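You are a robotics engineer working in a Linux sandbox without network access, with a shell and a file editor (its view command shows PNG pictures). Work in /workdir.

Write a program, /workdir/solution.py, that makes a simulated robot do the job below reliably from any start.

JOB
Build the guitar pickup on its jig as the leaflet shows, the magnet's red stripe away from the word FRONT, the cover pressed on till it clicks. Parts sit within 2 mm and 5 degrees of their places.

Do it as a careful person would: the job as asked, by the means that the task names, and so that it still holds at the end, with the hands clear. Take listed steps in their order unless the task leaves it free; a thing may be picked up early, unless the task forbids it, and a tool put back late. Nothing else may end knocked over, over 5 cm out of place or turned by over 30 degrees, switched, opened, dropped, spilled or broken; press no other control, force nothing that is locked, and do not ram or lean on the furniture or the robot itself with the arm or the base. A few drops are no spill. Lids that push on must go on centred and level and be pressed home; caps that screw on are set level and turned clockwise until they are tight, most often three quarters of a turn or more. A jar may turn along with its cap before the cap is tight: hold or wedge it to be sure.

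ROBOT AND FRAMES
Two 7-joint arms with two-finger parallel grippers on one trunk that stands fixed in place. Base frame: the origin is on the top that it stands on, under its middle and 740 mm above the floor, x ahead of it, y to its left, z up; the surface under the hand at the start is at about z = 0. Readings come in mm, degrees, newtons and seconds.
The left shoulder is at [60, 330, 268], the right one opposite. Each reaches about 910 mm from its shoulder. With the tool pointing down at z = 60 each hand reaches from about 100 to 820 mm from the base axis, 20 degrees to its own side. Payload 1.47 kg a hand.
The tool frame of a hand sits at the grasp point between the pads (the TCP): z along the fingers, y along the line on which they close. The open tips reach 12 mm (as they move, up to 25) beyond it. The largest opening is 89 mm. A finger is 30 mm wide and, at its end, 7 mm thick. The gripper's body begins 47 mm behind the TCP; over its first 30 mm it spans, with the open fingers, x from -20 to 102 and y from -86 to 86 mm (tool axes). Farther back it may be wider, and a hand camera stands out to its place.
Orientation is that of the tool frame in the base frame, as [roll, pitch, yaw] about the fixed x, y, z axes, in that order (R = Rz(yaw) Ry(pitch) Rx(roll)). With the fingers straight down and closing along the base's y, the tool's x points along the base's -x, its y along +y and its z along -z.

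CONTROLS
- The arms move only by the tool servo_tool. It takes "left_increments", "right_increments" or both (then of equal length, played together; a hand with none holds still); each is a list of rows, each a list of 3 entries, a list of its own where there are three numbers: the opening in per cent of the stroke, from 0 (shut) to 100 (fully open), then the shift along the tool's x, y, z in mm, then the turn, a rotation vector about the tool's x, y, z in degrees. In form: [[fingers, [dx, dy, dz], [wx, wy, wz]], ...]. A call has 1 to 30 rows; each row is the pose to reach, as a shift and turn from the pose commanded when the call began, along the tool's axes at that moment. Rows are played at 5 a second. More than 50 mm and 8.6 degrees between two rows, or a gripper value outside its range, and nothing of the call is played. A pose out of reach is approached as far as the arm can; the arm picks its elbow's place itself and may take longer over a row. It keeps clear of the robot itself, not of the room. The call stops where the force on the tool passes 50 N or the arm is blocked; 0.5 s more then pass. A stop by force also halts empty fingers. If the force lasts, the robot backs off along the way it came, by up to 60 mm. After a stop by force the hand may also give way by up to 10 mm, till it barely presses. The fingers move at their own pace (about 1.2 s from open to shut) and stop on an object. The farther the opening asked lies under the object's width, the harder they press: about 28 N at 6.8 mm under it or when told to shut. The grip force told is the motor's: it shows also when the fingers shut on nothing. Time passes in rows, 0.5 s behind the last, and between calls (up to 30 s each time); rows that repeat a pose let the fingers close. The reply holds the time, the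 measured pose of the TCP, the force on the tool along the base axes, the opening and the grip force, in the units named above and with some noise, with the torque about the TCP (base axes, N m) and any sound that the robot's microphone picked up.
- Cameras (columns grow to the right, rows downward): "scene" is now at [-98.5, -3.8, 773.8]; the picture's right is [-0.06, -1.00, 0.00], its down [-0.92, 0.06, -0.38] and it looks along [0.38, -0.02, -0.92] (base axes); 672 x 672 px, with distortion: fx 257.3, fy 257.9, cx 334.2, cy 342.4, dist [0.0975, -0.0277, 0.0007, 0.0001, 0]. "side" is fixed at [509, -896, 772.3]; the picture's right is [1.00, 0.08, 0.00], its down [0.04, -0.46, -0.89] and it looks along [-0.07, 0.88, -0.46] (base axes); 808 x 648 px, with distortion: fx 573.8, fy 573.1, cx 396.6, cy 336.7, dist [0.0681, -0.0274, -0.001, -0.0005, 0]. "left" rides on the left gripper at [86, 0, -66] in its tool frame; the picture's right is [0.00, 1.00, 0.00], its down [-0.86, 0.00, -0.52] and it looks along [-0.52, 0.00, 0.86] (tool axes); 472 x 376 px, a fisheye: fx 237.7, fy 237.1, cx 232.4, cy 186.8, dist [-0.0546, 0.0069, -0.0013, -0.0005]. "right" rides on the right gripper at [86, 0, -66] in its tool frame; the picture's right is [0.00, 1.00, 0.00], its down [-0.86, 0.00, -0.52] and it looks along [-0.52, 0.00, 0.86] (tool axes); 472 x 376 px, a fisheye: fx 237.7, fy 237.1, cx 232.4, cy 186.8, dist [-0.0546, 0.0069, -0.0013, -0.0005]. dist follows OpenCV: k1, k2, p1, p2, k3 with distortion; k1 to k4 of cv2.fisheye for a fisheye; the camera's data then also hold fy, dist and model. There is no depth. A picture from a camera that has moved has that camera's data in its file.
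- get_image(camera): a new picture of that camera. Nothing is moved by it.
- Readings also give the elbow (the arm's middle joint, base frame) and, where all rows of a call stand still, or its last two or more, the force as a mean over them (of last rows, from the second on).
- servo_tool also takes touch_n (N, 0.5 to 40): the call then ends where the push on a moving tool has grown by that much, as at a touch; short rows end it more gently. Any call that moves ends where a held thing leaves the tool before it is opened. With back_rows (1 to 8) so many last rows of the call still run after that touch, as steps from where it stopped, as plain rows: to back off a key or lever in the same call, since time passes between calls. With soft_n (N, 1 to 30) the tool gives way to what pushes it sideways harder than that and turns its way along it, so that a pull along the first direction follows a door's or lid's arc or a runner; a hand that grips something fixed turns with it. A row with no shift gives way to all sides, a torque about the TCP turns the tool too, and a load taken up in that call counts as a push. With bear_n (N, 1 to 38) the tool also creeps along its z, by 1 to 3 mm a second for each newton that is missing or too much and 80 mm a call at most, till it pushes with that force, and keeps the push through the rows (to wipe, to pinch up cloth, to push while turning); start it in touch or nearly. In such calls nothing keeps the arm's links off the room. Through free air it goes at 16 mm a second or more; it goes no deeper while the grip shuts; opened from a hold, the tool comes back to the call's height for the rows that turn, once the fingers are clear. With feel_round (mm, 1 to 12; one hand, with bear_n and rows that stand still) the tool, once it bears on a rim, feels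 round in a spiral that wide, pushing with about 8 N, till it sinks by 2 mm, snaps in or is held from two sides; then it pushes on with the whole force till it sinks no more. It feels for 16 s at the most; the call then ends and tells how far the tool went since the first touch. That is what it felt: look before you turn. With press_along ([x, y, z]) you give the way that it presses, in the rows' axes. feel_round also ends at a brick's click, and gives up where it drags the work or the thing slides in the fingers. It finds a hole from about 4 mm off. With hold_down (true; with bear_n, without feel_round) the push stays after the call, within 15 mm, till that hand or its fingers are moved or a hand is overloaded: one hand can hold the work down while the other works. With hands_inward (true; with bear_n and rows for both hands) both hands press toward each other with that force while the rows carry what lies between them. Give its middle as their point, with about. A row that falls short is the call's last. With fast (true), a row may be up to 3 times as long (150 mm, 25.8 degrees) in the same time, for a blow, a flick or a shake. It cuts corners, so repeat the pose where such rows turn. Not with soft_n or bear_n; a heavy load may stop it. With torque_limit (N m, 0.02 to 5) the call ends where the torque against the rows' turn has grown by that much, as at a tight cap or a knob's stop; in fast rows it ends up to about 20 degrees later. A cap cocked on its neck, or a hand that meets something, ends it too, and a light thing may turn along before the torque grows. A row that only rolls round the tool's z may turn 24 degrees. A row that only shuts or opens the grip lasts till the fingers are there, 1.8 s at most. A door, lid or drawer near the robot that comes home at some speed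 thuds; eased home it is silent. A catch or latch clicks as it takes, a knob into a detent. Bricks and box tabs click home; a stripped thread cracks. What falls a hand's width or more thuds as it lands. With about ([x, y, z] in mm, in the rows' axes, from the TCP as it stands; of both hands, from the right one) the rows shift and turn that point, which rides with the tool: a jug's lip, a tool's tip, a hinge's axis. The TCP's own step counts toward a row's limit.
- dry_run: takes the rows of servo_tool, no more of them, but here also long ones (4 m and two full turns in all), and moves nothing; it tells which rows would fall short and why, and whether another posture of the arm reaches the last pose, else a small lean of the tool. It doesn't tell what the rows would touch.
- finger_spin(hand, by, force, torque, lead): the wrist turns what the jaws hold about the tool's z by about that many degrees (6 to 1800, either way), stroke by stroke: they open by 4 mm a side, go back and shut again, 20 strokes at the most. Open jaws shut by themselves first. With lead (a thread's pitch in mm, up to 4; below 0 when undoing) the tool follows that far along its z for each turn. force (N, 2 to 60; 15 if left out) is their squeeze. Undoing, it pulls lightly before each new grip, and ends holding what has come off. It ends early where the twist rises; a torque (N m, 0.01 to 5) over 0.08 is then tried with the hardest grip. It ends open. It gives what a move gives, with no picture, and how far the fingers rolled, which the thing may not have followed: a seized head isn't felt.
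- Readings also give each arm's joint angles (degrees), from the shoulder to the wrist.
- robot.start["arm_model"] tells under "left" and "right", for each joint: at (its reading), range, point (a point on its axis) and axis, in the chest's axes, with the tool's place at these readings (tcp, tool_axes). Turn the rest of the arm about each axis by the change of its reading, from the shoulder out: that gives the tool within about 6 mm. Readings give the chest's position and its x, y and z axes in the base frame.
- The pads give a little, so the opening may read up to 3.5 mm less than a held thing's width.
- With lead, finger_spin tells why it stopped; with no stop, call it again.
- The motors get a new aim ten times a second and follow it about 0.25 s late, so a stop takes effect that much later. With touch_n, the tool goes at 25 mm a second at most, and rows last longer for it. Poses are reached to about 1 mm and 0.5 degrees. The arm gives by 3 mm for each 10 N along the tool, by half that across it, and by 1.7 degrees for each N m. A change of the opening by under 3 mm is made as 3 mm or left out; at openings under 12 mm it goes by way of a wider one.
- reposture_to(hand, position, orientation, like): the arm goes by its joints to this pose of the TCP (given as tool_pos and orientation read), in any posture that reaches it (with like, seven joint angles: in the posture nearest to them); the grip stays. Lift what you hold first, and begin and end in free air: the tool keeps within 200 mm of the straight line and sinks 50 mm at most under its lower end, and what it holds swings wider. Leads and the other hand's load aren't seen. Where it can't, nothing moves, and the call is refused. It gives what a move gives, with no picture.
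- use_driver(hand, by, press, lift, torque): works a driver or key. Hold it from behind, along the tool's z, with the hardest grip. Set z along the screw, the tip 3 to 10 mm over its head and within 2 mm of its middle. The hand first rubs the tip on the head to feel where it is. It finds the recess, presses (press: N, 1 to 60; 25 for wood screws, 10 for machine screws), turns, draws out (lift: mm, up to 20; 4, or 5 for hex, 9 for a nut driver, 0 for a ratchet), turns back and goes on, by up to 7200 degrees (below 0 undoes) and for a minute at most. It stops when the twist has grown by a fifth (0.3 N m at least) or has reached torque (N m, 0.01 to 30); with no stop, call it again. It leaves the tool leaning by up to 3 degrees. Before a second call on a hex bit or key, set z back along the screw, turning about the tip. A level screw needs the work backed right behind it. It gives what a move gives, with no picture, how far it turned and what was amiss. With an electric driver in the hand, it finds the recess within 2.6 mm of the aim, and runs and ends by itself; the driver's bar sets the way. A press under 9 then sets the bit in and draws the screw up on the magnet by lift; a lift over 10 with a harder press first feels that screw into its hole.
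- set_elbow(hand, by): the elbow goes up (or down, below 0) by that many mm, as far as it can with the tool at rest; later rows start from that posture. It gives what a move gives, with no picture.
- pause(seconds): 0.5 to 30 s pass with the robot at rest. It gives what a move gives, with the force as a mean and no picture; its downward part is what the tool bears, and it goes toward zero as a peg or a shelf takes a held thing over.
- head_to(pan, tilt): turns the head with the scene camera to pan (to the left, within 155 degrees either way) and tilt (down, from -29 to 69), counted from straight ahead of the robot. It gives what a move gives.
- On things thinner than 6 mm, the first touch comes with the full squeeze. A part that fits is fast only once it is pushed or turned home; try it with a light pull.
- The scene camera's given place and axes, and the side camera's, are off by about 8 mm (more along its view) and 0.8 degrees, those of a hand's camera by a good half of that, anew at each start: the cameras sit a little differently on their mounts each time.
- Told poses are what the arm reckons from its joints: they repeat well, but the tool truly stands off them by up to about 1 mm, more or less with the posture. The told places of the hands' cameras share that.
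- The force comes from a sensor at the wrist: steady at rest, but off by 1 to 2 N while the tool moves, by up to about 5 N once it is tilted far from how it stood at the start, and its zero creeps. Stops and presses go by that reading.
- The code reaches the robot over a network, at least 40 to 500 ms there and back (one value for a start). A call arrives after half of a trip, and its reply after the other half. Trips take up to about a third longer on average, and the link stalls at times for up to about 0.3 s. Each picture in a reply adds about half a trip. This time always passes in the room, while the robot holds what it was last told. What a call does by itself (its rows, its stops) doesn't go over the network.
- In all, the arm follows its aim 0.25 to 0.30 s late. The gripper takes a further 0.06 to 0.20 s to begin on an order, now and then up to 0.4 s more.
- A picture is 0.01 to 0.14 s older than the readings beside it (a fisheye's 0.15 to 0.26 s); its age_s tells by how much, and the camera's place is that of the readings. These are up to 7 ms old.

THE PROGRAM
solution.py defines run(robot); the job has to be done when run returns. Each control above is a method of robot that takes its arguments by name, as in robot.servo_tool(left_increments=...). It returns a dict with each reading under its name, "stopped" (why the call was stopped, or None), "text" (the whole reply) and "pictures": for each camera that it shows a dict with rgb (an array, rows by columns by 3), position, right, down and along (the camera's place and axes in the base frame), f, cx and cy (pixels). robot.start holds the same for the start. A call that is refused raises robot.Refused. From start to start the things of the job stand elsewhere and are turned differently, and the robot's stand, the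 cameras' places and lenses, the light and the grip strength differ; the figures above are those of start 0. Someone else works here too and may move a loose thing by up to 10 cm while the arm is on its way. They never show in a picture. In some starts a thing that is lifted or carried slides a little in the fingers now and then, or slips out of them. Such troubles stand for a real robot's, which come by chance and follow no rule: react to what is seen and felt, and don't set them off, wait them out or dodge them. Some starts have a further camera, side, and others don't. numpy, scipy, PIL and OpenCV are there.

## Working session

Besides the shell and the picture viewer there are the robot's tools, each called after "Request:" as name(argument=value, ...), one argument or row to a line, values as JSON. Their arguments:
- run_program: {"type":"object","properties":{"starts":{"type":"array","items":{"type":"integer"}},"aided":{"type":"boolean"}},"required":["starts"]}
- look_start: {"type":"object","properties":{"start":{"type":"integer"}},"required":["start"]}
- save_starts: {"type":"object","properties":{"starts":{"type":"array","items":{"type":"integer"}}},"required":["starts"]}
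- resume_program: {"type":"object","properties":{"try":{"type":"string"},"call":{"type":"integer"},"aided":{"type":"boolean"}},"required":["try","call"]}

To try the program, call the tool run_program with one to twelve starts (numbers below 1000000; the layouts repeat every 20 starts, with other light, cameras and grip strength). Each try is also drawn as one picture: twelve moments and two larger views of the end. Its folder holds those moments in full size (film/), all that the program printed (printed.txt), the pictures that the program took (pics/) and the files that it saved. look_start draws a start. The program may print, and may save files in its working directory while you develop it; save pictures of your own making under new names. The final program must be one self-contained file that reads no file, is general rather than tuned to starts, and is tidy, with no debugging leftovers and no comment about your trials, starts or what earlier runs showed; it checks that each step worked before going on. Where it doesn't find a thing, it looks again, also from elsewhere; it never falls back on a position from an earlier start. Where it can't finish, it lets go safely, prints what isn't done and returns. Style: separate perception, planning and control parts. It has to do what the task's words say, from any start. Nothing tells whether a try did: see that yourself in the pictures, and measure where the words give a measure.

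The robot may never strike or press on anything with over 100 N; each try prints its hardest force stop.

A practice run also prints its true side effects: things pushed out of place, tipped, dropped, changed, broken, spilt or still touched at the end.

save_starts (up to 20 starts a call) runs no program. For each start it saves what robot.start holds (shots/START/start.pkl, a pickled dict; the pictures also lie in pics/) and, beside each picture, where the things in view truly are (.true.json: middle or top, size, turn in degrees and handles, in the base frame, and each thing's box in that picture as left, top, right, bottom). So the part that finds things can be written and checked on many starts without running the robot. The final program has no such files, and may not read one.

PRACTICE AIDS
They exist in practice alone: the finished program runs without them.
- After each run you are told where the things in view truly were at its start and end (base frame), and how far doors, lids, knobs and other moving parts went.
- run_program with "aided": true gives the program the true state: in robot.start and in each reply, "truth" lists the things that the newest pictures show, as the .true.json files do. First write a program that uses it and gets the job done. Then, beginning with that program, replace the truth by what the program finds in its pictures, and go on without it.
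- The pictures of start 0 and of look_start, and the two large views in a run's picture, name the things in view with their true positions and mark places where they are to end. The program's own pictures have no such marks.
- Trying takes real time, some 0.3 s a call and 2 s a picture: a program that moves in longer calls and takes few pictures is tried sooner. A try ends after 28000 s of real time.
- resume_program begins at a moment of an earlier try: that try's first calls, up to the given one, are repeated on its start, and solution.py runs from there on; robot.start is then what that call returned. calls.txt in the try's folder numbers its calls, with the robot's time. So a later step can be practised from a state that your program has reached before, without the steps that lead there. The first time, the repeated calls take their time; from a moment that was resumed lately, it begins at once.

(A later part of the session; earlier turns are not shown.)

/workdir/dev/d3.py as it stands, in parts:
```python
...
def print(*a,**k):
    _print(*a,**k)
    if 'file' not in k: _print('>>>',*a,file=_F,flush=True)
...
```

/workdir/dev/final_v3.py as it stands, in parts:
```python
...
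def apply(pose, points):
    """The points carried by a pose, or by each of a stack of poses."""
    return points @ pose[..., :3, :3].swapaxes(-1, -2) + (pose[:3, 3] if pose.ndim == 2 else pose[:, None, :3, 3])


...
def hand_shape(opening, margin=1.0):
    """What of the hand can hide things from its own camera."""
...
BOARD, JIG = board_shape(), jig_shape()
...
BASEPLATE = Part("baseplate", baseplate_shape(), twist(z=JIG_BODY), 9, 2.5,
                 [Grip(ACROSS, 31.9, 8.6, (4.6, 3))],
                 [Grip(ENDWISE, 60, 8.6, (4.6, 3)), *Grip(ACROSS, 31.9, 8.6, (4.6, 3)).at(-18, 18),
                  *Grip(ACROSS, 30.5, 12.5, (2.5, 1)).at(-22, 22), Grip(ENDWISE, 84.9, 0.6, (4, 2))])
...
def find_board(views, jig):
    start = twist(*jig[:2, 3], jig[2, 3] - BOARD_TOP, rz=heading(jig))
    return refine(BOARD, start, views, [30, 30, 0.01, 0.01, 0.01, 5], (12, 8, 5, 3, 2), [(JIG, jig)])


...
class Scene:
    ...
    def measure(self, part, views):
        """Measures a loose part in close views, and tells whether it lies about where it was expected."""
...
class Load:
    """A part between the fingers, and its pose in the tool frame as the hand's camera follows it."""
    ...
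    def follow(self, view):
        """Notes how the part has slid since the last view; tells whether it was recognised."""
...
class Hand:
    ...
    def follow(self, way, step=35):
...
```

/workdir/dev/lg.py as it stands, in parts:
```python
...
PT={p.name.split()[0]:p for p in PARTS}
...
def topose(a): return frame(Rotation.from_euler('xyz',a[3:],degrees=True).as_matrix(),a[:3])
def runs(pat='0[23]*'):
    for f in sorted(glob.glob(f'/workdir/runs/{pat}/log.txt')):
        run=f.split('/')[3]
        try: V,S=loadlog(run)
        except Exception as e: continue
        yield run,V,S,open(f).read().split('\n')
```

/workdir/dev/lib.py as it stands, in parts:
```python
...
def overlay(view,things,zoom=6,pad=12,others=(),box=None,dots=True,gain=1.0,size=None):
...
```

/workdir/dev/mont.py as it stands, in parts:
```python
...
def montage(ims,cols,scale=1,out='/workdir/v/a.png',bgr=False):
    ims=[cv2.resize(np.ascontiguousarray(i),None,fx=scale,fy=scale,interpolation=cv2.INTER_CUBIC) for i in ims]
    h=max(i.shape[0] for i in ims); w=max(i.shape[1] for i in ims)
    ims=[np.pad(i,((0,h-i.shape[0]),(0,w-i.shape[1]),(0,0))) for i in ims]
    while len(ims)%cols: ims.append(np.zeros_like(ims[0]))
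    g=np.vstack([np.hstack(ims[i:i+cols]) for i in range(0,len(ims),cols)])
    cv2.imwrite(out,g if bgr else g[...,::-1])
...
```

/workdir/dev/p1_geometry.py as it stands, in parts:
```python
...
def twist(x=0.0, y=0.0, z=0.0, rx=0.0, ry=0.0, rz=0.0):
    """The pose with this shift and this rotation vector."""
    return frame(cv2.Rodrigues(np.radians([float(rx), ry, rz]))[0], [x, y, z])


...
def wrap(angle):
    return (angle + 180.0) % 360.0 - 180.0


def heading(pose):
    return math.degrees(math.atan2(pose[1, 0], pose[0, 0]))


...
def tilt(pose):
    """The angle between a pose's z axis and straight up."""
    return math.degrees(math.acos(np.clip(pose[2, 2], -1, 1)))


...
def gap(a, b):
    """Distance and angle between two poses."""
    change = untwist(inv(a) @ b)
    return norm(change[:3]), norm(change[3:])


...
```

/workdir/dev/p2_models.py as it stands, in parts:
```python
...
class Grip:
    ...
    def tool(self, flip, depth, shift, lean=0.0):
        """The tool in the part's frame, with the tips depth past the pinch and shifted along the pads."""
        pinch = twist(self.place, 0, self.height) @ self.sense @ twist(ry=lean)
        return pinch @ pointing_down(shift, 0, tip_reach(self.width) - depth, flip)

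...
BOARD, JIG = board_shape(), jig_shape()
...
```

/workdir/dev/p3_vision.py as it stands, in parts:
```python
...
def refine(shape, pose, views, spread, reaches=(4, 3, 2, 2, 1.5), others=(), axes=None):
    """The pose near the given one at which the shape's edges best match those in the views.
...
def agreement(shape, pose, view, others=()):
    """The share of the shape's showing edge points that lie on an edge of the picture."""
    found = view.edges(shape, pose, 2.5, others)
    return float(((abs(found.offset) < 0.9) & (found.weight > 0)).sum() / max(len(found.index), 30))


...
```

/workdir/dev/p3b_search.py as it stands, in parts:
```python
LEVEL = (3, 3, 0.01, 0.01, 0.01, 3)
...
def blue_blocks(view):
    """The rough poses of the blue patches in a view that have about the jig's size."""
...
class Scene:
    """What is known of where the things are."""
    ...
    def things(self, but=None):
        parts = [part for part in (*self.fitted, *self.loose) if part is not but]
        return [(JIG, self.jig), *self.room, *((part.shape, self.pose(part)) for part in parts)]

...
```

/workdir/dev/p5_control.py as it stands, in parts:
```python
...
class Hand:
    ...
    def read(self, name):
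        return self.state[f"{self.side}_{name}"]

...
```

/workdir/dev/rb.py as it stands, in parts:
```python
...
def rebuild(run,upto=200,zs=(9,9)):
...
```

View /workdir/runs/044_start319/film.png

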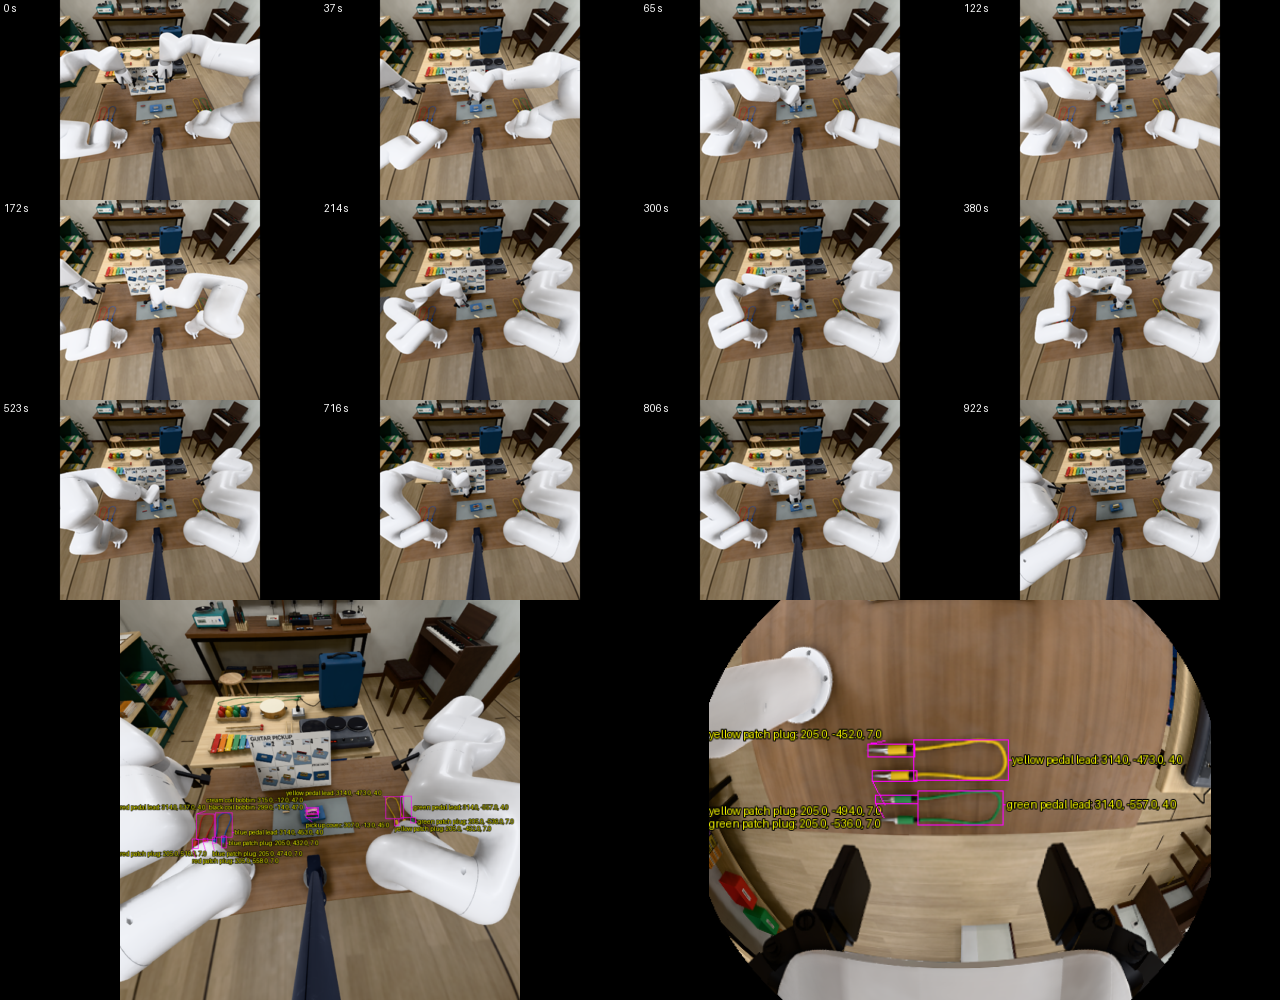

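```bash
cd /workdir; ls runs/044_start319/pics | grep png | tr '\n' ' '; echo; cat dev/lg.py | head -60; cat dev/rb.py | head -40; cat runs/044_start319/pics/$(ls runs/044_start319/pics | grep json | sed -n 20p) | head -c 700
```

```text
000_left.png 000_right.png 000_scene.png 000_side.png 007_right.png 008_left.png 022_right.png 026_right.png 029_right.png 033_right.png 036_right.png 040_right.png 056_left.png 059_left.png 063_left.png 067_left.png 070_left.png 074_left.png 082_right.png 087_right.png 093_right.png 100_right.png 106_right.png 116_right.png 135_right.png 139_right.png 145_left.png 148_left.png 155_left.png 163_left.png 170_left.png 182_left.png 200_left.png 203_left.png 206_left.png 210_left.png 213_left.png 216_left.png 219_left.png 223_left.png 226_left.png 230_left.png 234_left.png 237_left.png 240_left.png 243_left.png 249_left.png 255_left.png 274_left.png 277_left.png 312_left.png 318_left.png 342_left.png 345_left.png 351_left.png 357_left.png 362_left.png 371_left.png 379_left.png 397_left.png 400_left.png 403_left.png 406_left.png 411_left.png 417_left.png 420_left.png 423_left.png 426_left.png 429_left.png 433_left.png 436_left.png 439_left.png 445_left.png 451_left.png 457_left.png 474_left.png 477_left.png 481_left.png 484_left.png 491_left.png 497_left.png 503_left.png 518_left.png 521_left.png 524_left.png 527_left.png 533_left.png 539_left.png 544_left.png 563_left.png 566_left.png 576_left.png 579_left.png 584_left.png 590_left.png 596_left.png 618_left.png 621_left.png 637_left.png 640_left.png 
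exec(open('/workdir/dev/lib.py').read())
PT={p.name.split()[0]:p for p in PARTS}
def loadlog(run):
    L=pickle.load(open(glob.glob(f'/workdir/runs/{run}*/log.pkl')[0],'rb'))
    eyes={s:Eye(*e) for s,e in L['eyes'].items()}
    V=[View(s,eyes[s['side']],s['tool'],s['opening']) for s in L['shots']]
    for v,s in zip(V,L['shots']): v.truth={t['name']:t for t in s['truth'] or []}; v.call=s['call']
    S=Scene(); c=L['scene']; S.jig,S.board=c['jig'],c['board']; lf=c['leaflet']
    if lf is not None: S.room=[(leaflet_shape(lf[1]),lf[0]@twist(rx=-LEAFLET_SLOPE))]
    S.fitted={PT[n.split()[0]]:v for n,v in c['fitted'].items()}; S.loose={PT[n.split()[0]]:v for n,v in c['loose'].items()}
    return V,S
def crop(v,point,r=45,size=380,things=(),gain=1.2):
    c=v.project(np.array([point],float))[0]; k=r*237/norm(v.camera[:3,3]-point)
    box=np.r_[np.maximum(c-k,0),c+k].astype(int)
    return overlay(v,list(things) or [(JIG,twist(*point))],box=box,dots=bool(things),size=size,gain=gain)
import re
def arrs(l): return [np.array(a.replace(',',' ').split(),float) for a in re.findall(r'\[([-\d\s.,e+]+)\]',l[l.index(']')+1:])]
def topose(a): return frame(Rotation.from_euler('xyz',a[3:],degrees=True).as_matrix(),a[:3])
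def runs(pat='0[23]*'):
    for f in sorted(glob.glob(f'/workdir/runs/{pat}/log.txt')):
        run=f.split('/')[3]
        try: V,S=loadlog(run)
        except Exception as e: continue
        yield run,V,S,open(f).read().split('\n')
# rebuilds views + scene from the pictures of an unlogged run
exec(open('/workdir/dev/lg.py').read())
import json
from PIL import Image
def rebuild(run,upto=200,zs=(9,9)):
    d=glob.glob(f'/workdir/runs/{run}*')[0]+'/pics/'
    def pic(f):
        j=json.load(open(f[:-3]+'json')); j['rgb']=np.array(Image.open(f).convert('RGB')); return j
    mount=frame(Rotation.from_matrix(np.column_stack([[0,1,0],[-0.856,0,-0.517],[-0.517,0,0.856]])).as_matrix(),CAMERA)
    eyes={s:Eye(mount.copy()) for s in ('left','right')}
    V={}
    for f in sorted(glob.glob(d+'*.png')):
        n,s=os.path.basename(f)[:-4].split('_')
        if 0<int(n)<=upto and s in eyes:
            p=pic(f); v=View(p,eyes[s],camera_pose(p)@inv(mount),FULL_OPENING); v.side=s; v.id=int(n); V[int(n)]=v
    L=list(V.values()); over=L[:2]
    S=Scene(); S.jig=find_jig(over)
    for v in over: v.balance(board_grey(v,S.jig))
    S.sight_room(over); wide=[]
    for k,o in enumerate(over):
        vs=[o]+L[2+6*k:8+6*k]
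        told=calibrate(twist(z=zs[k]-9)@S.jig,vs)
        if k==0: S.move_jig(twist(*told[:2,3],BOARD_TOP,rz=heading(told)))
        o.eye.shift=twist(*(S.jig-told)[:3,3]); wide+=[v for v in vs if v.tool[2,3]>150]
    S.sight_room(wide)
    for part in (MAGNET,COVER,CREAM,BASEPLATE,BLACK): S.seek(part,wide)
    return V,S
ARMS={'left':Arm([60,330]),'right':Arm([60,-330])}
{"position": [151.6, 190.9, 131.3], "right": [0.9993, 0.0372, 0.0027], "down": [0.0305, -0.8563, 0.5156], "along": [0.0216, -0.5151, -0.8568], "f": 237.7, "cx": 232.4, "cy": 186.8, "fy": 237.1, "dist": [-0.0546, 0.0069, -0.0013, -0.0005], "model": "fisheye", "age_s": 0.216}
```

```bash
cd /workdir/dev; export OMP_NUM_THREADS=1 OPENBLAS_NUM_THREADS=1; cat > w1.py <<'E'
exec(open('/workdir/dev/rb.py').read())
V,S=rebuild('044_start319',700)
jig=S.jig.copy()
for n,v in V.items():
    if n<130: continue
    best=None
    for p in [jig]+[q if abs(wrap(heading(q)-heading(jig)))<90 else q@twist(rz=180) for q in blue_blocks(v)]:
        q=refine(JIG,p,[v],[10,10,.01,.01,.01,8],(8,6,4,3,2,2)); a=agreement(JIG,q,v)
        if best is None or a>best[0]: best=a,q
    if best[0]>0.5: jig=best[1]
    print(n,v.side[0],v.tool[:3,3].round(0),round(heading(v.tool)),round(180-tilt(v.tool)),'| jig',best[1][:2,3].round(1),round(heading(best[1]),1),round(best[0],2))
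E
python w1.py 2>&1 | awk 'NR<=52'
```

```text
135 r [294.  -1.  90.] 83 0 | jig [306.8 -13.7] -83.3 0.9
139 r [283.  -8.  92.] 159 0 | jig [306.8 -13.1] -83.4 0.89
145 l [332. 123.  71.] -141 0 | jig [306.5 -13.9] -83.4 0.86
148 l [344. 120.  72.] -66 0 | jig [306.5 -15. ] -83.2 0.78
155 l [339. 129.  54.] 90 0 | jig [304.6 -13.6] -85.4 0.31
163 l [339. 128.  41.] 90 0 | jig [306.7 -14.2] -83.0 0.59
170 l [294. -11.  78.] -90 0 | jig [306.7 -13.8] -83.1 0.76
182 l [295. -11.  78.] -88 0 | jig [306.8 -13.7] -83.1 0.77
200 l [295. -21.  91.] -86 0 | jig [306.7 -13.5] -83.2 0.85
203 l [304. -14.  91.] -11 0 | jig [306.5 -13.8] -83.2 0.86
206 l [303. -13.  94.] -11 0 | jig [306.8 -13.7] -83.2 0.84
210 l [293. -20.  95.] -100 0 | jig [306.6 -13.6] -83.2 0.83
213 l [296. -23.  91.] -100 0 | jig [306.7 -13.7] -83.2 0.84
216 l [307. -17.  91.] -25 0 | jig [306.8 -13.1] -83.3 0.84
219 l [306. -18.  89.] -25 0 | jig [306.6 -13.7] -83.2 0.84
223 l [303.  -6.  90.] 50 0 | jig [306.6 -14.3] -83.3 0.84
226 l [294. -14. 215.] 49 0 | jig [306.7 -13.5] -83.5 0.82
230 l [295. -13. 216.] -131 0 | jig [306.8 -13.7] -83.2 0.91
234 l [293. -21.  89.] -130 0 | jig [306.3 -13.5] -83.3 0.91
237 l [304. -22.  90.] -55 0 | jig [306.8 -13.8] -83.4 0.91
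240 l [301. -19.  90.] -55 0 | jig [306.7 -13.6] -83.3 0.92
243 l [304.  -8.  92.] 20 0 | jig [306.8 -14.2] -83.3 0.84
249 l [292. -22.  81.] -85 20 | jig [306.5 -14. ] -83.2 0.83
255 l [293. -15.  64.] -87 20 | jig [306.5 -14. ] -83.1 0.77
274 l [296. -21.  89.] -85 0 | jig [306.4 -13.8] -83.2 0.85
277 l [304. -13.  89.] -10 0 | jig [306.8 -13.6] -83.2 0.83
312 l [288. -11.  76.] 2 10 | jig [306.9 -14.4] -83.3 0.78
318 l [291. -12.  51.] 2 10 | jig [306.7 -14.2] -83.2 0.72
342 l [ 361. -144.   70.] -162 0 | jig [306.2 -13.2] -83.2 0.95
345 l [ 374. -151.   71.] -87 0 | jig [306.2 -13.5] -83.1 0.91
351 l [ 373. -141.   61.] -112 0 | jig [310.3 -14.6] -87.1 0.3
357 l [ 373. -141.   36.] -112 0 | jig [305.9 -13.5] -83.0 0.63
362 l [301. -14.  69.] -84 0 | jig [306.9 -13.9] -83.4 0.61
371 l [301. -14.  67.] -84 1 | jig [306.9 -13.9] -83.4 0.6
379 l [303. -13.  67.] -84 1 | jig [306.9 -13.7] -83.2 0.6
397 l [307. -24.  89.] -84 0 | jig [306.3 -13.7] -83.2 0.77
400 l [315. -16.  89.] -9 0 | jig [306.1 -13.5] -83.2 0.83
403 l [283. 114.  65.] 0 0 | jig [306.4 -14.1] -83.4 0.87
406 l [274. 104.  66.] -90 0 | jig [306.6 -14.2] -83.8 0.7
411 l [274. 113.  46.] -82 1 | jig [306.5 -13.9] -83.5 0.77
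417 l [274. 103.  64.] -90 0 | jig [306.5 -14.1] -83.6 0.72
420 l [283. 109.  64.] -15 0 | jig [306.6 -14. ] -83.4 0.86
423 l [273. 112. 184.] -16 0 | jig [306.3 -13.7] -83.4 0.72
426 l [225.  63. 183.] -135 0 | jig [306.4 -12.8] -83.3 0.81
429 l [284. 159.  65.] -111 0 | jig [306.2 -14.1] -83.5 0.95
433 l [295. 162.  64.] -36 0 | jig [306.4 -14. ] -83.3 0.91
436 l [312. -20.  92.] -54 0 | jig [306.4 -13.4] -83.4 0.73
439 l [314. -10.  91.] 20 0 | jig [306.6 -14.5] -83.4 0.82
445 l [287. 169.  47.] -82 0 | jig [306.3 -13.9] -83.2 0.96
451 l [287. 170.  33.] -82 0 | jig [306.4 -13.9] -83.1 0.99
457 l [306. -12.  78.] -83 0 | jig [306.5 -13.4] -83.2 0.64
474 l [307. -22.  91.] -84 0 | jig [306.8 -13.7] -83.3 0.78
```

```bash
cd /workdir/dev; export OMP_NUM_THREADS=1 OPENBLAS_NUM_THREADS=1; sed -i 's/if n<130: continue/if n<70 or n>140: continue/' w1.py; cat >> w1.py <<'E'
import inspect
ims=[overlay(V[n],[(JIG,S.jig)],box=(0,0,472,376),dots=False,size=400) for n in (87,93,100,106,116,135)]
montage(ims,3)
E
python w1.py 2>&1 | tail -12; sed -n '100,136p' ../runs/044_start319/calls.txt | tr '\n' ';'
```

```text
70 l [292. -13. 187.] 34 1 | jig [294.  -10.2] -90.0 0.86
74 l [295.  -3.  80.] 80 0 | jig [293.9 -10.8] -90.0 0.99
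82 r [146.  94.  64.] -178 0 | jig [295.7 -11.5] -90.1 1.0
87 r [155. 105.  65.] 92 0 | jig [295.2 -11.7] -89.9 0.99
93 r [156.  95.  54.] 95 0 | jig [294.9 -11.2] -90.0 0.75
100 r [156.  96.  29.] 95 0 | jig [294.9 -11.2] -90.4 0.97
106 r [291. -10.  70.] 90 1 | jig [306.8 -13.7] -83.3 0.78
116 r [294. -10.  76.] 90 0 | jig [306.7 -13.8] -83.2 0.74
135 r [294.  -1.  90.] 83 0 | jig [306.8 -13.7] -83.3 0.9
139 r [283.  -8.  92.] 159 0 | jig [306.8 -13.2] -83.4 0.89
100 186.6 s servo_tool;101 187.7 s servo_tool;102 188.8 s servo_tool;103 189.8 s servo_tool;104 190.9 s servo_tool;105 192.0 s servo_tool;106 194.5 s servo_tool;107 196.6 s servo_tool;108 197.0 s dry_run;109 198.3 s servo_tool;110 201.2 s servo_tool;111 201.6 s get_image;112 202.2 s dry_run;113 205.5 s servo_tool;114 205.8 s get_image;115 206.7 s dry_run;116 210.3 s servo_tool;117 210.8 s dry_run;118 214.1 s servo_tool;119 214.4 s get_image;120 215.1 s dry_run;121 218.2 s servo_tool;122 218.6 s get_image;123 223.5 s dry_run;124 223.8 s dry_run;125 226.7 s servo_tool;126 231.4 s servo_tool;127 233.2 s servo_tool;128 233.6 s get_image;129 235.7 s servo_tool;130 236.7 s servo_tool;131 237.8 s servo_tool;132 238.9 s servo_tool;133 239.9 s servo_tool;134 242.3 s servo_tool;135 242.6 s get_image;136 245.2 s servo_tool;
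```

View /workdir/v/a.png

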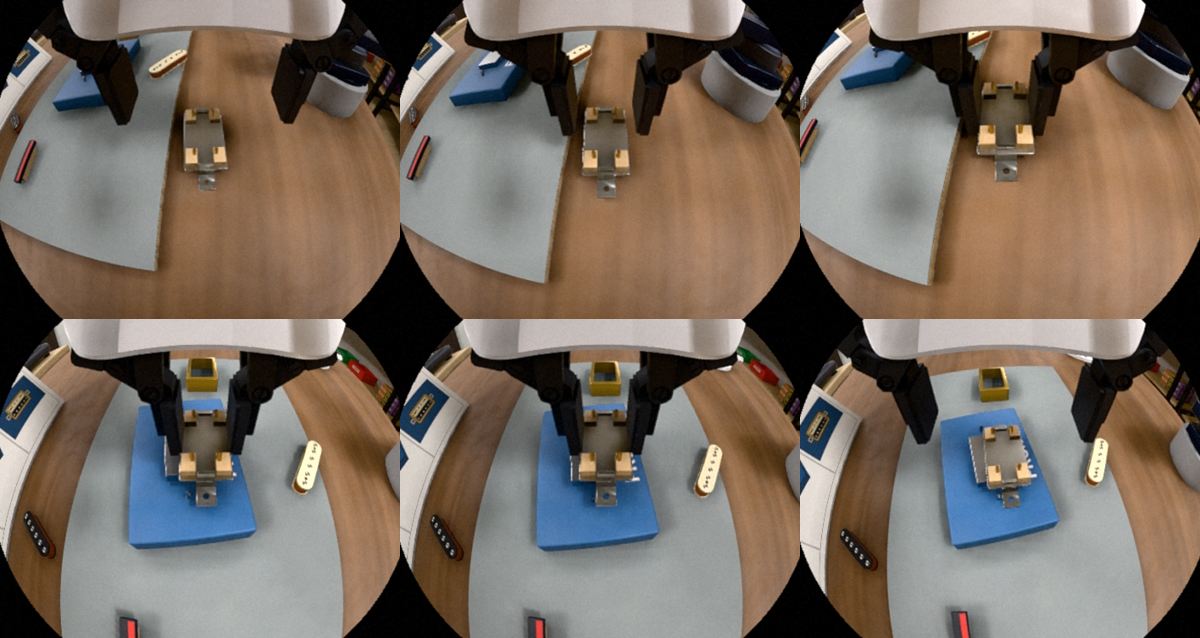

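```bash
cd /workdir; grep -n get_image runs/044_start319/calls.txt | sed -n '15,26p' | tr '\n' ';'; echo; sed -n '104,135p' runs/044_start319/calls.txt | tr '\n' ';' | sed 's/servo_tool/s/g; s/dry_run/d/g'
```

```text
65:65 134.3 s get_image;69:69 140.2 s get_image;74:74 150.7 s get_image;80:80 159.8 s get_image;85:85 168.6 s get_image;94:94 179.5 s get_image;111:111 201.6 s get_image;114:114 205.8 s get_image;119:119 214.4 s get_image;122:122 218.6 s get_image;128:128 233.6 s get_image;135:135 242.6 s get_image;
104 190.9 s s;105 192.0 s s;106 194.5 s s;107 196.6 s s;108 197.0 s d;109 198.3 s s;110 201.2 s s;111 201.6 s get_image;112 202.2 s d;113 205.5 s s;114 205.8 s get_image;115 206.7 s d;116 210.3 s s;117 210.8 s d;118 214.1 s s;119 214.4 s get_image;120 215.1 s d;121 218.2 s s;122 218.6 s get_image;123 223.5 s d;124 223.8 s d;125 226.7 s s;126 231.4 s s;127 233.2 s s;128 233.6 s get_image;129 235.7 s s;130 236.7 s s;131 237.8 s s;132 238.9 s s;133 239.9 s s;134 242.3 s s;135 242.6 s get_image;
```

```bash
cd /workdir; grep get_image runs/044_start319/calls.txt | head -24 | awk '{printf "%s ",$1}'; echo; sed -n '66,104p' runs/044_start319/calls.txt | tr '\n' ';' | sed 's/ s servo_tool/ s/g; s/ s dry_run/ d/g'; echo; cat dev/mkres.py | head -30; cat dev/build.sh
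```

```text
5 6 17 20 23 26 29 32 44 47 50 53 56 59 65 69 74 80 85 94 111 114 119 122 
66 134.9 d;67 136.2 s;68 139.9 s;69 140.2 s get_image;70 146.0 d;71 146.3 d;72 149.0 s;73 150.3 s;74 150.7 s get_image;75 153.8 s;76 154.8 s;77 155.9 s;78 157.0 s;79 159.3 s;80 159.8 s get_image;81 163.1 s;82 163.4 d;83 164.7 s;84 168.2 s;85 168.6 s get_image;86 170.9 s;87 172.0 s;88 173.0 s;89 174.1 s;90 175.2 s;91 176.2 s;92 177.3 s;93 179.1 s;94 179.5 s get_image;95 181.0 s;96 182.1 s;97 183.2 s;98 184.2 s;99 185.5 s;100 186.6 s;101 187.7 s;102 188.8 s;103 189.8 s;104 190.9 s;
exec(open('/workdir/dev/rb.py').read())
import base64
run,start,fitted=sys.argv[1],int(sys.argv[2]),eval(sys.argv[3])
V,S=rebuild(run)
for name,ids in fitted: S.note_fitted(PT[name],[V[i] for i in ids])
st=pickle.load(open(f'/workdir/shots/{start%20}/start.pkl','rb'))
for p in st['pictures'].values(): p.pop('rgb')
eyes={v.side:(v.eye.mount,v.eye.shift,v.eye.grey) for v in V.values()}
blob=dict(st=st,eyes=eyes,jig=S.jig,board=S.board,leaf=(2*S.room[0][0].bounds[1,0]-30,S.room[0][1]),loose={p.name:v for p,v in S.loose.items()},fitted={p.name:v for p,v in S.fitted.items()})
open('d6.py','w').write(f'''
import base64
_B=pickle.loads(base64.b64decode({base64.b64encode(pickle.dumps(blob))!r}))
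def _survey(self):
    s=self.scene; P={{p.name:p for p in PARTS}}
    for h in self.hands:
        h.eye=Eye(*_B['eyes'][h.side]); h.state=h.robot.r.pause(seconds=0.5); h.asked=h.opening
    s.jig,s.board=_B['jig'],_B['board']; s.room=[(leaflet_shape(_B['leaf'][0]),_B['leaf'][1])]
    s.loose={{P[n]:v for n,v in _B['loose'].items()}}; s.fitted={{P[n]:v for n,v in _B['fitted'].items()}}
    s.loose[MAGNET]=twist(-5,15,25)@s.seat(MAGNET); self.lead=self.hands[1]; self.disturbed=True
Builder.survey=_survey
_Robot.start=_B['st']
''')
#!/bin/bash
cd /workdir/dev; cat p1_geometry.py p2_models.py p3_vision.py p3b_search.py p4_planning.py p5_control.py $@ > ../solution.py; python -c "import ast;ast.parse(open('/workdir/solution.py').read())"
```

```bash
cd /workdir; cat > solution.py <<'E'
def run(robot):
    s = robot.start
    print({k: s[k] for k in ("t", "right_tool_pos", "right_orientation", "right_force", "right_joint angles", "right_elbow") if k in s}, s.get("stopped"), s.get("heard"))
    r = robot.get_image(camera="scene")
    for t in r.get("truth") or []:
        if "jig" in t["name"] or "basepl" in t["name"]:
            print({k: v for k, v in t.items() if k in ("name", "middle", "turn", "turned", "yaw")})
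E
```

```text
(no output)
```

Request:
resume_program(
  try="044_start319",
  call=83,
  aided=true,
)

```text
start 319: the program ran to its end; ended at 165 s after 1 calls; force stops 0; side effects: pu plate is still touched; picture: runs/045_start319/film.png
truly, at the start (base frame, mm): pickup baseplate middle [157.0, 96.0, 11.0], turned -85.0 degrees; bar magnet middle [340.0, 130.0, 20.0], turned 90.0 degrees; black coil bobbin middle [446.0, 56.0, 6.0], turned 145.0 degrees; cream coil bobbin middle [201.0, -10.0, 15.0], turned -123.0 degrees; pickup cover middle [293.0, -150.0, 19.0], turned -90.0 degrees; guitar pickup leaflet middle [600.0, 64.0, 133.0], turned -90.0 degrees; pickup jig middle [295.0, -10.0, 22.0], turned -90.0 degrees; pickup work board middle [295.0, -10.0, 9.0], turned -90.0 degrees; blue pedal lead middle [314.0, 453.0, 4.0]; blue patch plug middle [205.0, 432.0, 7.0], turned -90.0 degrees; blue patch plug middle [205.0, 474.0, 7.0], turned -90.0 degrees; red pedal lead middle [314.0, 537.0, 4.0]
truly, at the end (base frame, mm): pickup baseplate middle [157.0, 95.0, 45.0], turned -85.0 degrees; bar magnet middle [340.0, 130.0, 20.0], turned 90.0 degrees; black coil bobbin middle [446.0, 56.0, 6.0], turned 145.0 degrees; cream coil bobbin middle [201.0, -10.0, 15.0], turned -123.0 degrees; pickup cover middle [293.0, -150.0, 19.0], turned -90.0 degrees; pickup jig middle [295.0, -10.0, 22.0], turned -90.0 degrees; pickup work board middle [295.0, -10.0, 9.0], turned -90.0 degrees; blue pedal lead middle [314.0, 453.0, 4.0]; blue patch plug middle [205.0, 432.0, 7.0], turned -90.0 degrees; blue patch plug middle [205.0, 474.0, 7.0], turned -90.0 degrees; red pedal lead middle [314.0, 537.0, 4.0]; red patch plug middle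 [205.0, 516.0, 7.0], turned -90.0 degrees; red patch plug middle [205.0, 558.0, 7.0], turned -90.0 degrees; guitar pickup leaflet middle [600.0, 64.0, 133.0], turned -90.0 degrees
{'t': 164.7, 'right_tool_pos': [156.9, 94.8, 70.9], 'right_orientation': [-179.8, 0.1, 94.9], 'right_force': [-0.4, 0.1, -0.4], 'right_joint angles': [147.1, 26.4, -70.4, 133.1, 37.4, 44.1, -44.9], 'right_elbow': [-36.0, -209.0, 523.2]} None None
{'name': 'pickup baseplate', 'yaw': -85.0}
{'name': 'pickup jig', 'yaw': -90.0}
```

Request:
resume_program(
  try="044_start319",
  call=84,
  aided=true,
)

```text
start 319: the program ran to its end; ended at 167 s after 1 calls; force stops 0; side effects: none; picture: runs/046_start319/film.png
truly, at the start (base frame, mm): pickup baseplate middle [157.0, 96.0, 11.0], turned -85.0 degrees; bar magnet middle [340.0, 130.0, 20.0], turned 90.0 degrees; black coil bobbin middle [446.0, 56.0, 6.0], turned 145.0 degrees; cream coil bobbin middle [201.0, -10.0, 15.0], turned -123.0 degrees; pickup cover middle [293.0, -150.0, 19.0], turned -90.0 degrees; guitar pickup leaflet middle [600.0, 64.0, 133.0], turned -90.0 degrees; pickup jig middle [295.0, -10.0, 22.0], turned -90.0 degrees; pickup work board middle [295.0, -10.0, 9.0], turned -90.0 degrees; blue pedal lead middle [314.0, 453.0, 4.0]; blue patch plug middle [205.0, 432.0, 7.0], turned -90.0 degrees; blue patch plug middle [205.0, 474.0, 7.0], turned -90.0 degrees; red pedal lead middle [314.0, 537.0, 4.0]
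truly, at the end (base frame, mm): pickup baseplate middle [195.0, 53.0, 21.0], turned -97.0 degrees; bar magnet middle [340.0, 130.0, 20.0], turned 90.0 degrees; black coil bobbin middle [446.0, 56.0, 6.0], turned 145.0 degrees; cream coil bobbin middle [201.0, -10.0, 15.0], turned -123.0 degrees; pickup cover middle [293.0, -150.0, 19.0], turned -90.0 degrees; pickup jig middle [295.0, -10.0, 22.0], turned -90.0 degrees; pickup work board middle [295.0, -10.0, 9.0], turned -90.0 degrees; blue pedal lead middle [314.0, 453.0, 4.0]; blue patch plug middle [205.0, 432.0, 7.0], turned -90.0 degrees; blue patch plug middle [205.0, 474.0, 7.0], turned -90.0 degrees; red pedal lead middle [314.0, 537.0, 4.0]; red patch plug middle [205.0, 516.0, 7.0], turned -90.0 degrees; red patch plug middle [205.0, 558.0, 7.0], turned -90.0 degrees; guitar pickup leaflet middle [600.0, 64.0, 133.0], turned -90.0 degrees
{'t': 166.7, 'right_tool_pos': [225.5, 43.0, 70.8], 'right_orientation': [-179.9, 0.0, 92.4], 'right_force': [-0.3, 0.2, -0.2], 'right_joint angles': [144.8, 22.4, -77.6, 139.4, 34.7, 41.1, -51.9], 'right_elbow': [-10.0, -218.0, 535.2]} stopped in row 7 (right hand): the held thing left the tool; the commanded pose is now the measured one None
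{'name': 'pickup baseplate', 'yaw': -97.0}
{'name': 'pickup jig', 'yaw': -90.0}
```

```bash
cd /workdir/dev; cp final_v3.py ../solution.py; export OMP_NUM_THREADS=1 OPENBLAS_NUM_THREADS=1; cat > w2.py <<'E'
exec(open('/workdir/dev/rb.py').read())
V,S=rebuild('044_start319',430)
print('board before',S.board[:2,3].round(1),round(heading(S.board),1))
j=twist(306.7,-13.7,9,rz=-83.2)
b=find_board([V[226],V[230],V[423],V[426]],j); print('board after',b[:2,3].round(1),round(heading(b),1), [round(agreement(BOARD,b,V[n],[(JIG,j)]),2) for n in (226,230,423)])
b=refine(BOARD,S.board,[V[226],V[230],V[423],V[426]],[30,30,.01,.01,.01,5],(12,8,5,3,2),[(JIG,j)]); print('board after',b[:2,3].round(1),round(heading(b),1), [round(agreement(BOARD,b,V[n],[(JIG,j)]),2) for n in (226,230,423)])
for n in (100,106,116): V[n].hand=hand_shape(31)
S.measure(BASEPLATE,[V[82],V[87]])
L=Load(BASEPLATE,S.loose[BASEPLATE],V[100]); f=lambda p:np.r_[p[:3,3],Rotation.from_matrix(p[:3,:3]).as_euler('xyz',degrees=True)].round(1)
print(f(L.pose))
for n in (106,116):
    print(n,L.follow(V[n]),f(L.pose),'lowest',apply(V[n].tool@L.pose,BASEPLATE.shape.points)[:,2].min().round(1))
E
python w2.py; grep -n -i -E "refus" ../runs/044_start313/calls.txt | head; awk '{print $4}' ../runs/044_start313/calls.txt | sort | uniq -c
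cat > w3.py <<'E'
import re,glob,numpy as np
rows=[]
for f in sorted(glob.glob('/workdir/runs/0[234]*/log.txt')):
    for l in open(f):
        if ' follow True' in l and 'was' in l:
            a=[np.array(x.replace(',',' ').split(),float) for x in re.findall(r'\[([-\d\s.,e+]+)\]',l[l.index(']')+1:])]
            if len(a[0])==6 and len(a[-1])==6: rows.append((a[0]-a[-1]+180)%360-180)
r=np.array(rows); print(len(r))
dz=r[:,2]; print('dz>1',(dz>1).sum(),np.sort(dz)[::-1][:25].round(1)); an=np.hypot(r[:,3],r[:,4]); print(np.sort(an)[::-1][:20].round(1))
E
python w3.py
```

```text
board before [293.9 -10.6] -90.0
board after [294.2 -10.3] -90.0 [0.98, 0.98, 0.98]
board after [294.2 -10.3] -90.0 [0.98, 0.98, 0.98]
[ -0.3   0.5  28.7 179.8  -0.1  -0.2]
106 True [ -0.3   0.4  36.8 180.    0.1  -0.1] lowest 33.2
116 True [ -0.3   0.4  36.8 180.    0.1  -0.1] lowest 39.5
     82 dry_run
     73 get_image
      1 reposture_to
    291 servo_tool
0Traceback (most recent call last):
  File "/workdir/dev/w3.py", line 9, in <module>
    dz=r[:,2]; print('dz>1',(dz>1).sum(),np.sort(dz)[::-1][:25].round(1)); an=np.hypot(r[:,3],r[:,4]); print(np.sort(an)[::-1][:20].round(1))
       ~^^^^^
IndexError: too many indices for array: array is 1-dimensional, but 2 were indexed
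```

```bash
cd /workdir/dev; export OMP_NUM_THREADS=1 OPENBLAS_NUM_THREADS=1; cat d3.py; grep -h -m2 "follow True" ../runs/042_start209/log.txt
```

```text
# ---- development logging
import warnings; warnings.filterwarnings('ignore',message='Gimbal')
import pickle, time as _time, traceback as _tb
np.set_printoptions(suppress=True, precision=2, linewidth=220)
_LOG=dict(shots=[]); _T0=_time.time(); _N=[0]; _STATE=[None]
def _show(T): return np.round(np.r_[T[:3,3],Rotation.from_matrix(T[:3,:3]).as_euler('xyz',degrees=True)],1)
_F=open('log.txt','w')
def _p(*a): print(f'[{_N[0]} {_time.time()-_T0:.0f}s]',*a,flush=True,file=_F)
_print=print
def print(*a,**k):
    _print(*a,**k)
    if 'file' not in k: _print('>>>',*a,file=_F,flush=True)
def _wrap(cls,name,after=None,before=None):
    f=getattr(cls,name)
    def g(*a,**k):
        if before: before(*a,**k)
        r=f(*a,**k)
        if after: after(r,*a,**k)
        return r
    setattr(cls,name,g)
_NAMES={'baseplate':'pickup baseplate','magnet':'bar magnet','black bobbin':'black coil bobbin','cream bobbin':'cream coil bobbin','cover':'pickup cover'}
def _tr(part):
    for t in (_STATE[0] or []):
        if t['name']==_NAMES[part.name]: return f"true {t['centre']} y{t['yaw']} t{t['tilt']}"
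    return ''
def _played(r,h,poses,**k):
    _N[0]+=1
    if r and 'touch_n' not in k or h.state.get('heard'): _p('  play',h.side,'stopped',r,'heard',h.state.get('heard'),_show(h.pose),h.force)
    elif r: _p('  touch',h.side,_show(h.pose),h.force)
    if 'bear_n' in k: _p('  bear',k,_show(h.pose),h.force)
_wrap(Hand,'play',_played)
class _Robot:
    def __init__(self,r): self.r=r; self.text=''
    def __getattr__(self,n): return getattr(self.r,n)
    def dry_run(self,**k):
        try: o=self.r.dry_run(**k); self.text=o['text']; return o
        except self.r.Refused as e: self.text='REFUSED '+str(e); raise
def _dry(r,h,way,then=()):
    _N[0]+=1
    if not r: _p('  dry run fails',h.side,len(way),np.round(way[0]),np.round(way[-1]),np.round(h.read('joint angles')),h.robot.text.replace('hand would fall short',''))
_wrap(Hand,'can_follow',_dry)
def _look(self):
    o=self.robot.get_image(camera=self.side); p=o['pictures'][self.side]; _N[0]+=1; _STATE[0]=o.get('truth')
    v=View(p,self.eye,self.told,self.opening); v.id=len(_LOG['shots'])
    _LOG['shots'].append(dict(p,side=self.side,tool=self.told,opening=self.opening,truth=o.get('truth'),call=_N[0]))
    return v
Hand.look=_look
def _leaf(s): return (s.room[0][1]@twist(rx=LEAFLET_SLOPE),2*s.room[0][0].bounds[1,0]-30) if s.room else None
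def _ids(views): return [v.id for v in views]
def _pose(s,p): return (_show(s.pose(p)),) if p in s.loose or p in s.fitted else ()
_wrap(Scene,'seek',lambda r,s,p,v,n=None:_p('seek',p.name,r,_ids(v),*_pose(s,p),_tr(p)))
_wrap(Scene,'measure',lambda r,s,p,v:_p('measure',p.name,r,_ids(v),*_pose(s,p),[round(s.shows(p,s.pose(p),w),2) for w in v],_tr(p)))
_wrap(Scene,'confirm',lambda r,s,p,v:_p('confirm',p.name,r,v.id,*_pose(s,p),round(s.shows(p,s.pose(p),v),2),_tr(p)))
_wrap(Scene,'missing',lambda r,s,v:r and _p('missing',[p.name for p in r],v.id))
_wrap(Scene,'audit',lambda r,s,v:_p('audit',_ids(v),[p.name for p in s.fitted],[(p.name[:3],[round(s.shows(p,s.pose(p),w),2) for w in v]) for p in PARTS if p in s.fitted or s.on_jig(p)]))
_wrap(Scene,'sight_jig',lambda r,s,v,o=():_p('  jig',_ids(v),_show(s.jig)))
_wrap(Scene,'sight_room',lambda r,s,v:_p('room',_show(s.jig),_show(s.board),s.room and (_show(_leaf(s)[0]),_leaf(s)[1])))
def _seated(r,s,p,v):
    seat=s.seat(p); o=s.things(p); pose=refine(p.shape,seat,v,[2,2,2,3,3,3],(4,3,2,2,1.5),o)
    _p('offset',p.name,r is not None,_ids(v),untwist(inv(seat)@pose),[round(s.shows(p,pose,w),2) for w in v],np.array([colouring(w,p.shape,pose,pose[None],o)[0] for w in v]),_tr(p))
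_wrap(Scene,'offset',_seated)
_wrap(Load,'__init__',lambda r,l,p,pose,v:_p('  load',v.id,_show(l.pose),'unbound',_show(l.unbound),'prior',_show(inv(v.tool)@pose),round(l.fit(v,l.SIDEWAYS,(1.5,))[0],2)))
_wrap(Load,'follow',lambda r,l,v:_p('  follow',r,v.id,_show(l.pose),'unbound',_show(l.fit(v,l.ANY_WAY,(3,2,1.5))[1]),'side',_show(l.fit(v,l.SIDEWAYS,(3,2,1.5))[1]),round(l.fit(v,l.SIDEWAYS,(3,2,1.5))[0],2),_tr(l.part)))
_wrap(Builder,'calibrate',lambda r,b,h,o:_p('calibrated',h.side,_show(h.eye.mount),untwist(h.eye.shift)[:3],h.eye.grey))
_wrap(Builder,'start_move',lambda r,b,p:_p('MOVE',r[0].side,r[1].move.part.name,'fit' if r[1].move.fits else 'LAY',_show(r[1].move.tool),r[1].opening,'cost',round(r[1].cost),'at',_show(r[1].poses[1]),'to',_show(r[1].move.target)))
_wrap(Hand,'untangle',lambda r,h:_p('UNTANGLED',h.side,_show(h.pose),np.round(h.read('joint angles'))),lambda h:_p('UNTANGLE',h.side,_show(h.pose),np.round(h.read('joint angles'))))
_wrap(Builder,'find',None,lambda b,p,n:_p('find',p.name,n))
_wrap(Builder,'release',None,lambda b,h,o:_p('  release',_show(h.pose@h.load.pose) if h.load else None,h.opening,h.read('gripper_force')))
_wrap(Hand,'lower',lambda r,h,g,d,l=3:_p('  lower',r,untwist(inv(g)@h.pose),h.force,h.opening))
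def run(robot):
    b=Builder(_Robot(robot))
    try: b.build()
    except Exception: print(_tb.format_exc())
    _LOG['eyes']={h.side:(h.eye.mount,h.eye.shift,h.eye.grey) for h in b.hands}
    _LOG['scene']=dict(jig=b.scene.jig,board=b.scene.board,leaflet=_leaf(b.scene),fitted={p.name:v for p,v in b.scene.fitted.items()},loose={p.name:v for p,v in b.scene.loose.items()})
    pickle.dump(_LOG,open('log.pkl','wb')); _p('END t',b.lead.state['t'])
_LIMIT=[2200]
def _clock(b,p):
    if max(h.state['t'] for h in b.hands)>_LIMIT[0]: raise RuntimeError('dev time limit')
_wrap(Builder,'advance',None,_clock)
_wrap(Scene,'doubt',None,lambda s,p:_p('DOUBT',p.name))
[81 267s]   follow True 18 [ -6.3  -0.2  30.1 177.9   0.1 179.8] unbound [ -6.1  -0.3  29.9 177.6  -0.  179.9] side [ -6.3  -0.2  30.1 177.9   0.1 179.8] 0.88 true [296.0, 90.0, 52.0] y90.0 t2
[123 311s]   follow True 25 [  0.4   0.2  27.5 179.9  -0.9   0.4] unbound [  0.3   0.2  27.7 179.9  -0.9   0.4] side [  0.4   0.2  27.5 179.9  -0.9   0.4] 0.94 true [295.0, 89.0, 55.0] y-89.0 t0
```

```bash
cd /workdir/dev; export OMP_NUM_THREADS=1 OPENBLAS_NUM_THREADS=1; cat > w3.py <<'E'
import re,glob,numpy as np,collections
R=collections.defaultdict(list); ev=collections.Counter()
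def arrs(l): return [np.array(x.replace(',',' ').split(),float) for x in re.findall(r'\[([-\d\s.,e+]+)\]',l[l.index(']')+1:])]
for f in sorted(glob.glob('/workdir/runs/0[234]*/log.txt')):
    was=None
    for l in open(f):
        if ' MOVE ' in l: part=l.split()[4]
        if '  load ' in l: was=arrs(l)[0]; ev[part,'n']+=1
        if ' follow True' in l and was is not None:
            a=arrs(l)[0]; R[part].append((a-was+180)%360-180); was=None
        if 'did not come up' in l: ev[part,'up']+=1
        if 'did not get through' in l and 'left the tool' in l: ev[part,'carry']+=1
for p,r in R.items():
    r=np.array(r); dz=r[:,2]; an=np.hypot(r[:,3],r[:,4])
    print(p,len(r),'drops',ev[p,'up'],ev[p,'carry'],'dz>1:',(dz>1).sum(),np.sort(dz)[::-1][:12].round(1),'turn',np.sort(an)[::-1][:6].round(0))
E
python w3.py; grep -n -B3 -A3 reposture ../runs/044_start313/calls.txt | tr '\n' ';'
```

```text
baseplate 90 drops 2 5 dz>1: 8 [4.8 2.3 2.1 2.1 1.9 1.6 1.5 1.1 1.  0.9 0.  0. ] turn [2. 2. 2. 2. 2. 2.]
magnet 87 drops 3 7 dz>1: 5 [3.  2.7 1.5 1.3 1.1 0.  0.  0.  0.  0.  0.  0. ] turn [4. 2. 1. 1. 1. 0.]
black 86 drops 3 5 dz>1: 3 [1.9 1.8 1.4 0.6 0.6 0.4 0.4 0.1 0.  0.  0.  0. ] turn [4. 3. 2. 2. 1. 1.]
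cream 85 drops 3 3 dz>1: 1 [1.1 0.9 0.8 0.6 0.1 0.  0.  0.  0.  0.  0.  0. ] turn [9. 7. 6. 3. 2. 1.]
cover 82 drops 3 3 dz>1: 4 [4.6 4.1 3.6 2.3 0.  0.  0.  0.  0.  0.  0.  0. ] turn [0. 0. 0. 0. 0. 0.]
198-198 296.8 s servo_tool;199-199 297.9 s servo_tool;200-200 300.0 s servo_tool;201:201 303.8 s reposture_to;202-202 304.0 s dry_run;203-203 307.0 s servo_tool;204-204 311.4 s servo_tool;
```

```bash
cd /workdir/dev; mkdir -p old5; cp p*.py old5/; export OMP_NUM_THREADS=1 OPENBLAS_NUM_THREADS=1; cat > w4.py <<'E'
exec(open('/workdir/dev/lg.py').read())
cases=[]
for run,V,S,lines in runs('04[2]*'):
    fitted={}; part=None; load=None
    for l in lines:
        if ' MOVE ' in l: part=PT[l.split()[4]]
        if ' follow True' in l: load=topose(arrs(l)[0])
        if '  release' in l: load=None
        if '  jig ' in l:
            a=arrs(l); vs=[V[int(i)] for i in a[0]]; jig=topose(a[1])
            seat=jig@part.seat if part is BASEPLATE else jig@BASEPLATE.seat@part.seat
            cases.append((run,vs,jig,S.board,dict(fitted),part,load))
        if ' offset ' in l and ' True ' in l:
            p=PT[l.split()[3]]; fitted[p]=p.seat if p is BASEPLATE else BASEPLATE.seat@p.seat
def scene(case,off=np.eye(4)):
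    run,vs,jig,board,fitted,part,load=case
    S=Scene(); S.jig,S.board=jig@off,board; S.fitted={p:v for p,v in fitted.items() if p is not part}
    return S,vs,[(part.shape,vs[0].tool@load if load is not None else S.seat(part))]
if __name__=='__main__' and len(sys.argv)<2:
    rng=np.random.default_rng(0); good=[];bad=[]
    for c in cases:
        S,vs,o=scene(c); o=[*S.things()[1:],*o]
        good.append(np.mean([agreement(JIG,S.jig,v,o) for v in vs]))
        r=rng.uniform(3,30); a=rng.uniform(0,7)
        S,vs,o=scene(c,twist(r*np.cos(a),r*np.sin(a),rz=rng.normal()*6)); o=[*S.things()[1:],*o]
        p=refine(JIG,S.jig,vs,LEVEL,(4,3,2,1.5),o)
        if gap(p,c[2])[0]>0.7 or gap(p,c[2])[1]>0.7: bad.append(np.mean([agreement(JIG,p,v,o) for v in vs]))
    print(len(cases),np.percentile(good,[0,1,5,25,50]).round(2),len(bad),np.percentile(bad,[50,75,95,99,100]).round(2))
E
python w4.py
```

```text
148 [0.73 0.79 0.83 0.9  0.93] 145 [0.21 0.32 0.59 0.69 0.74]
```

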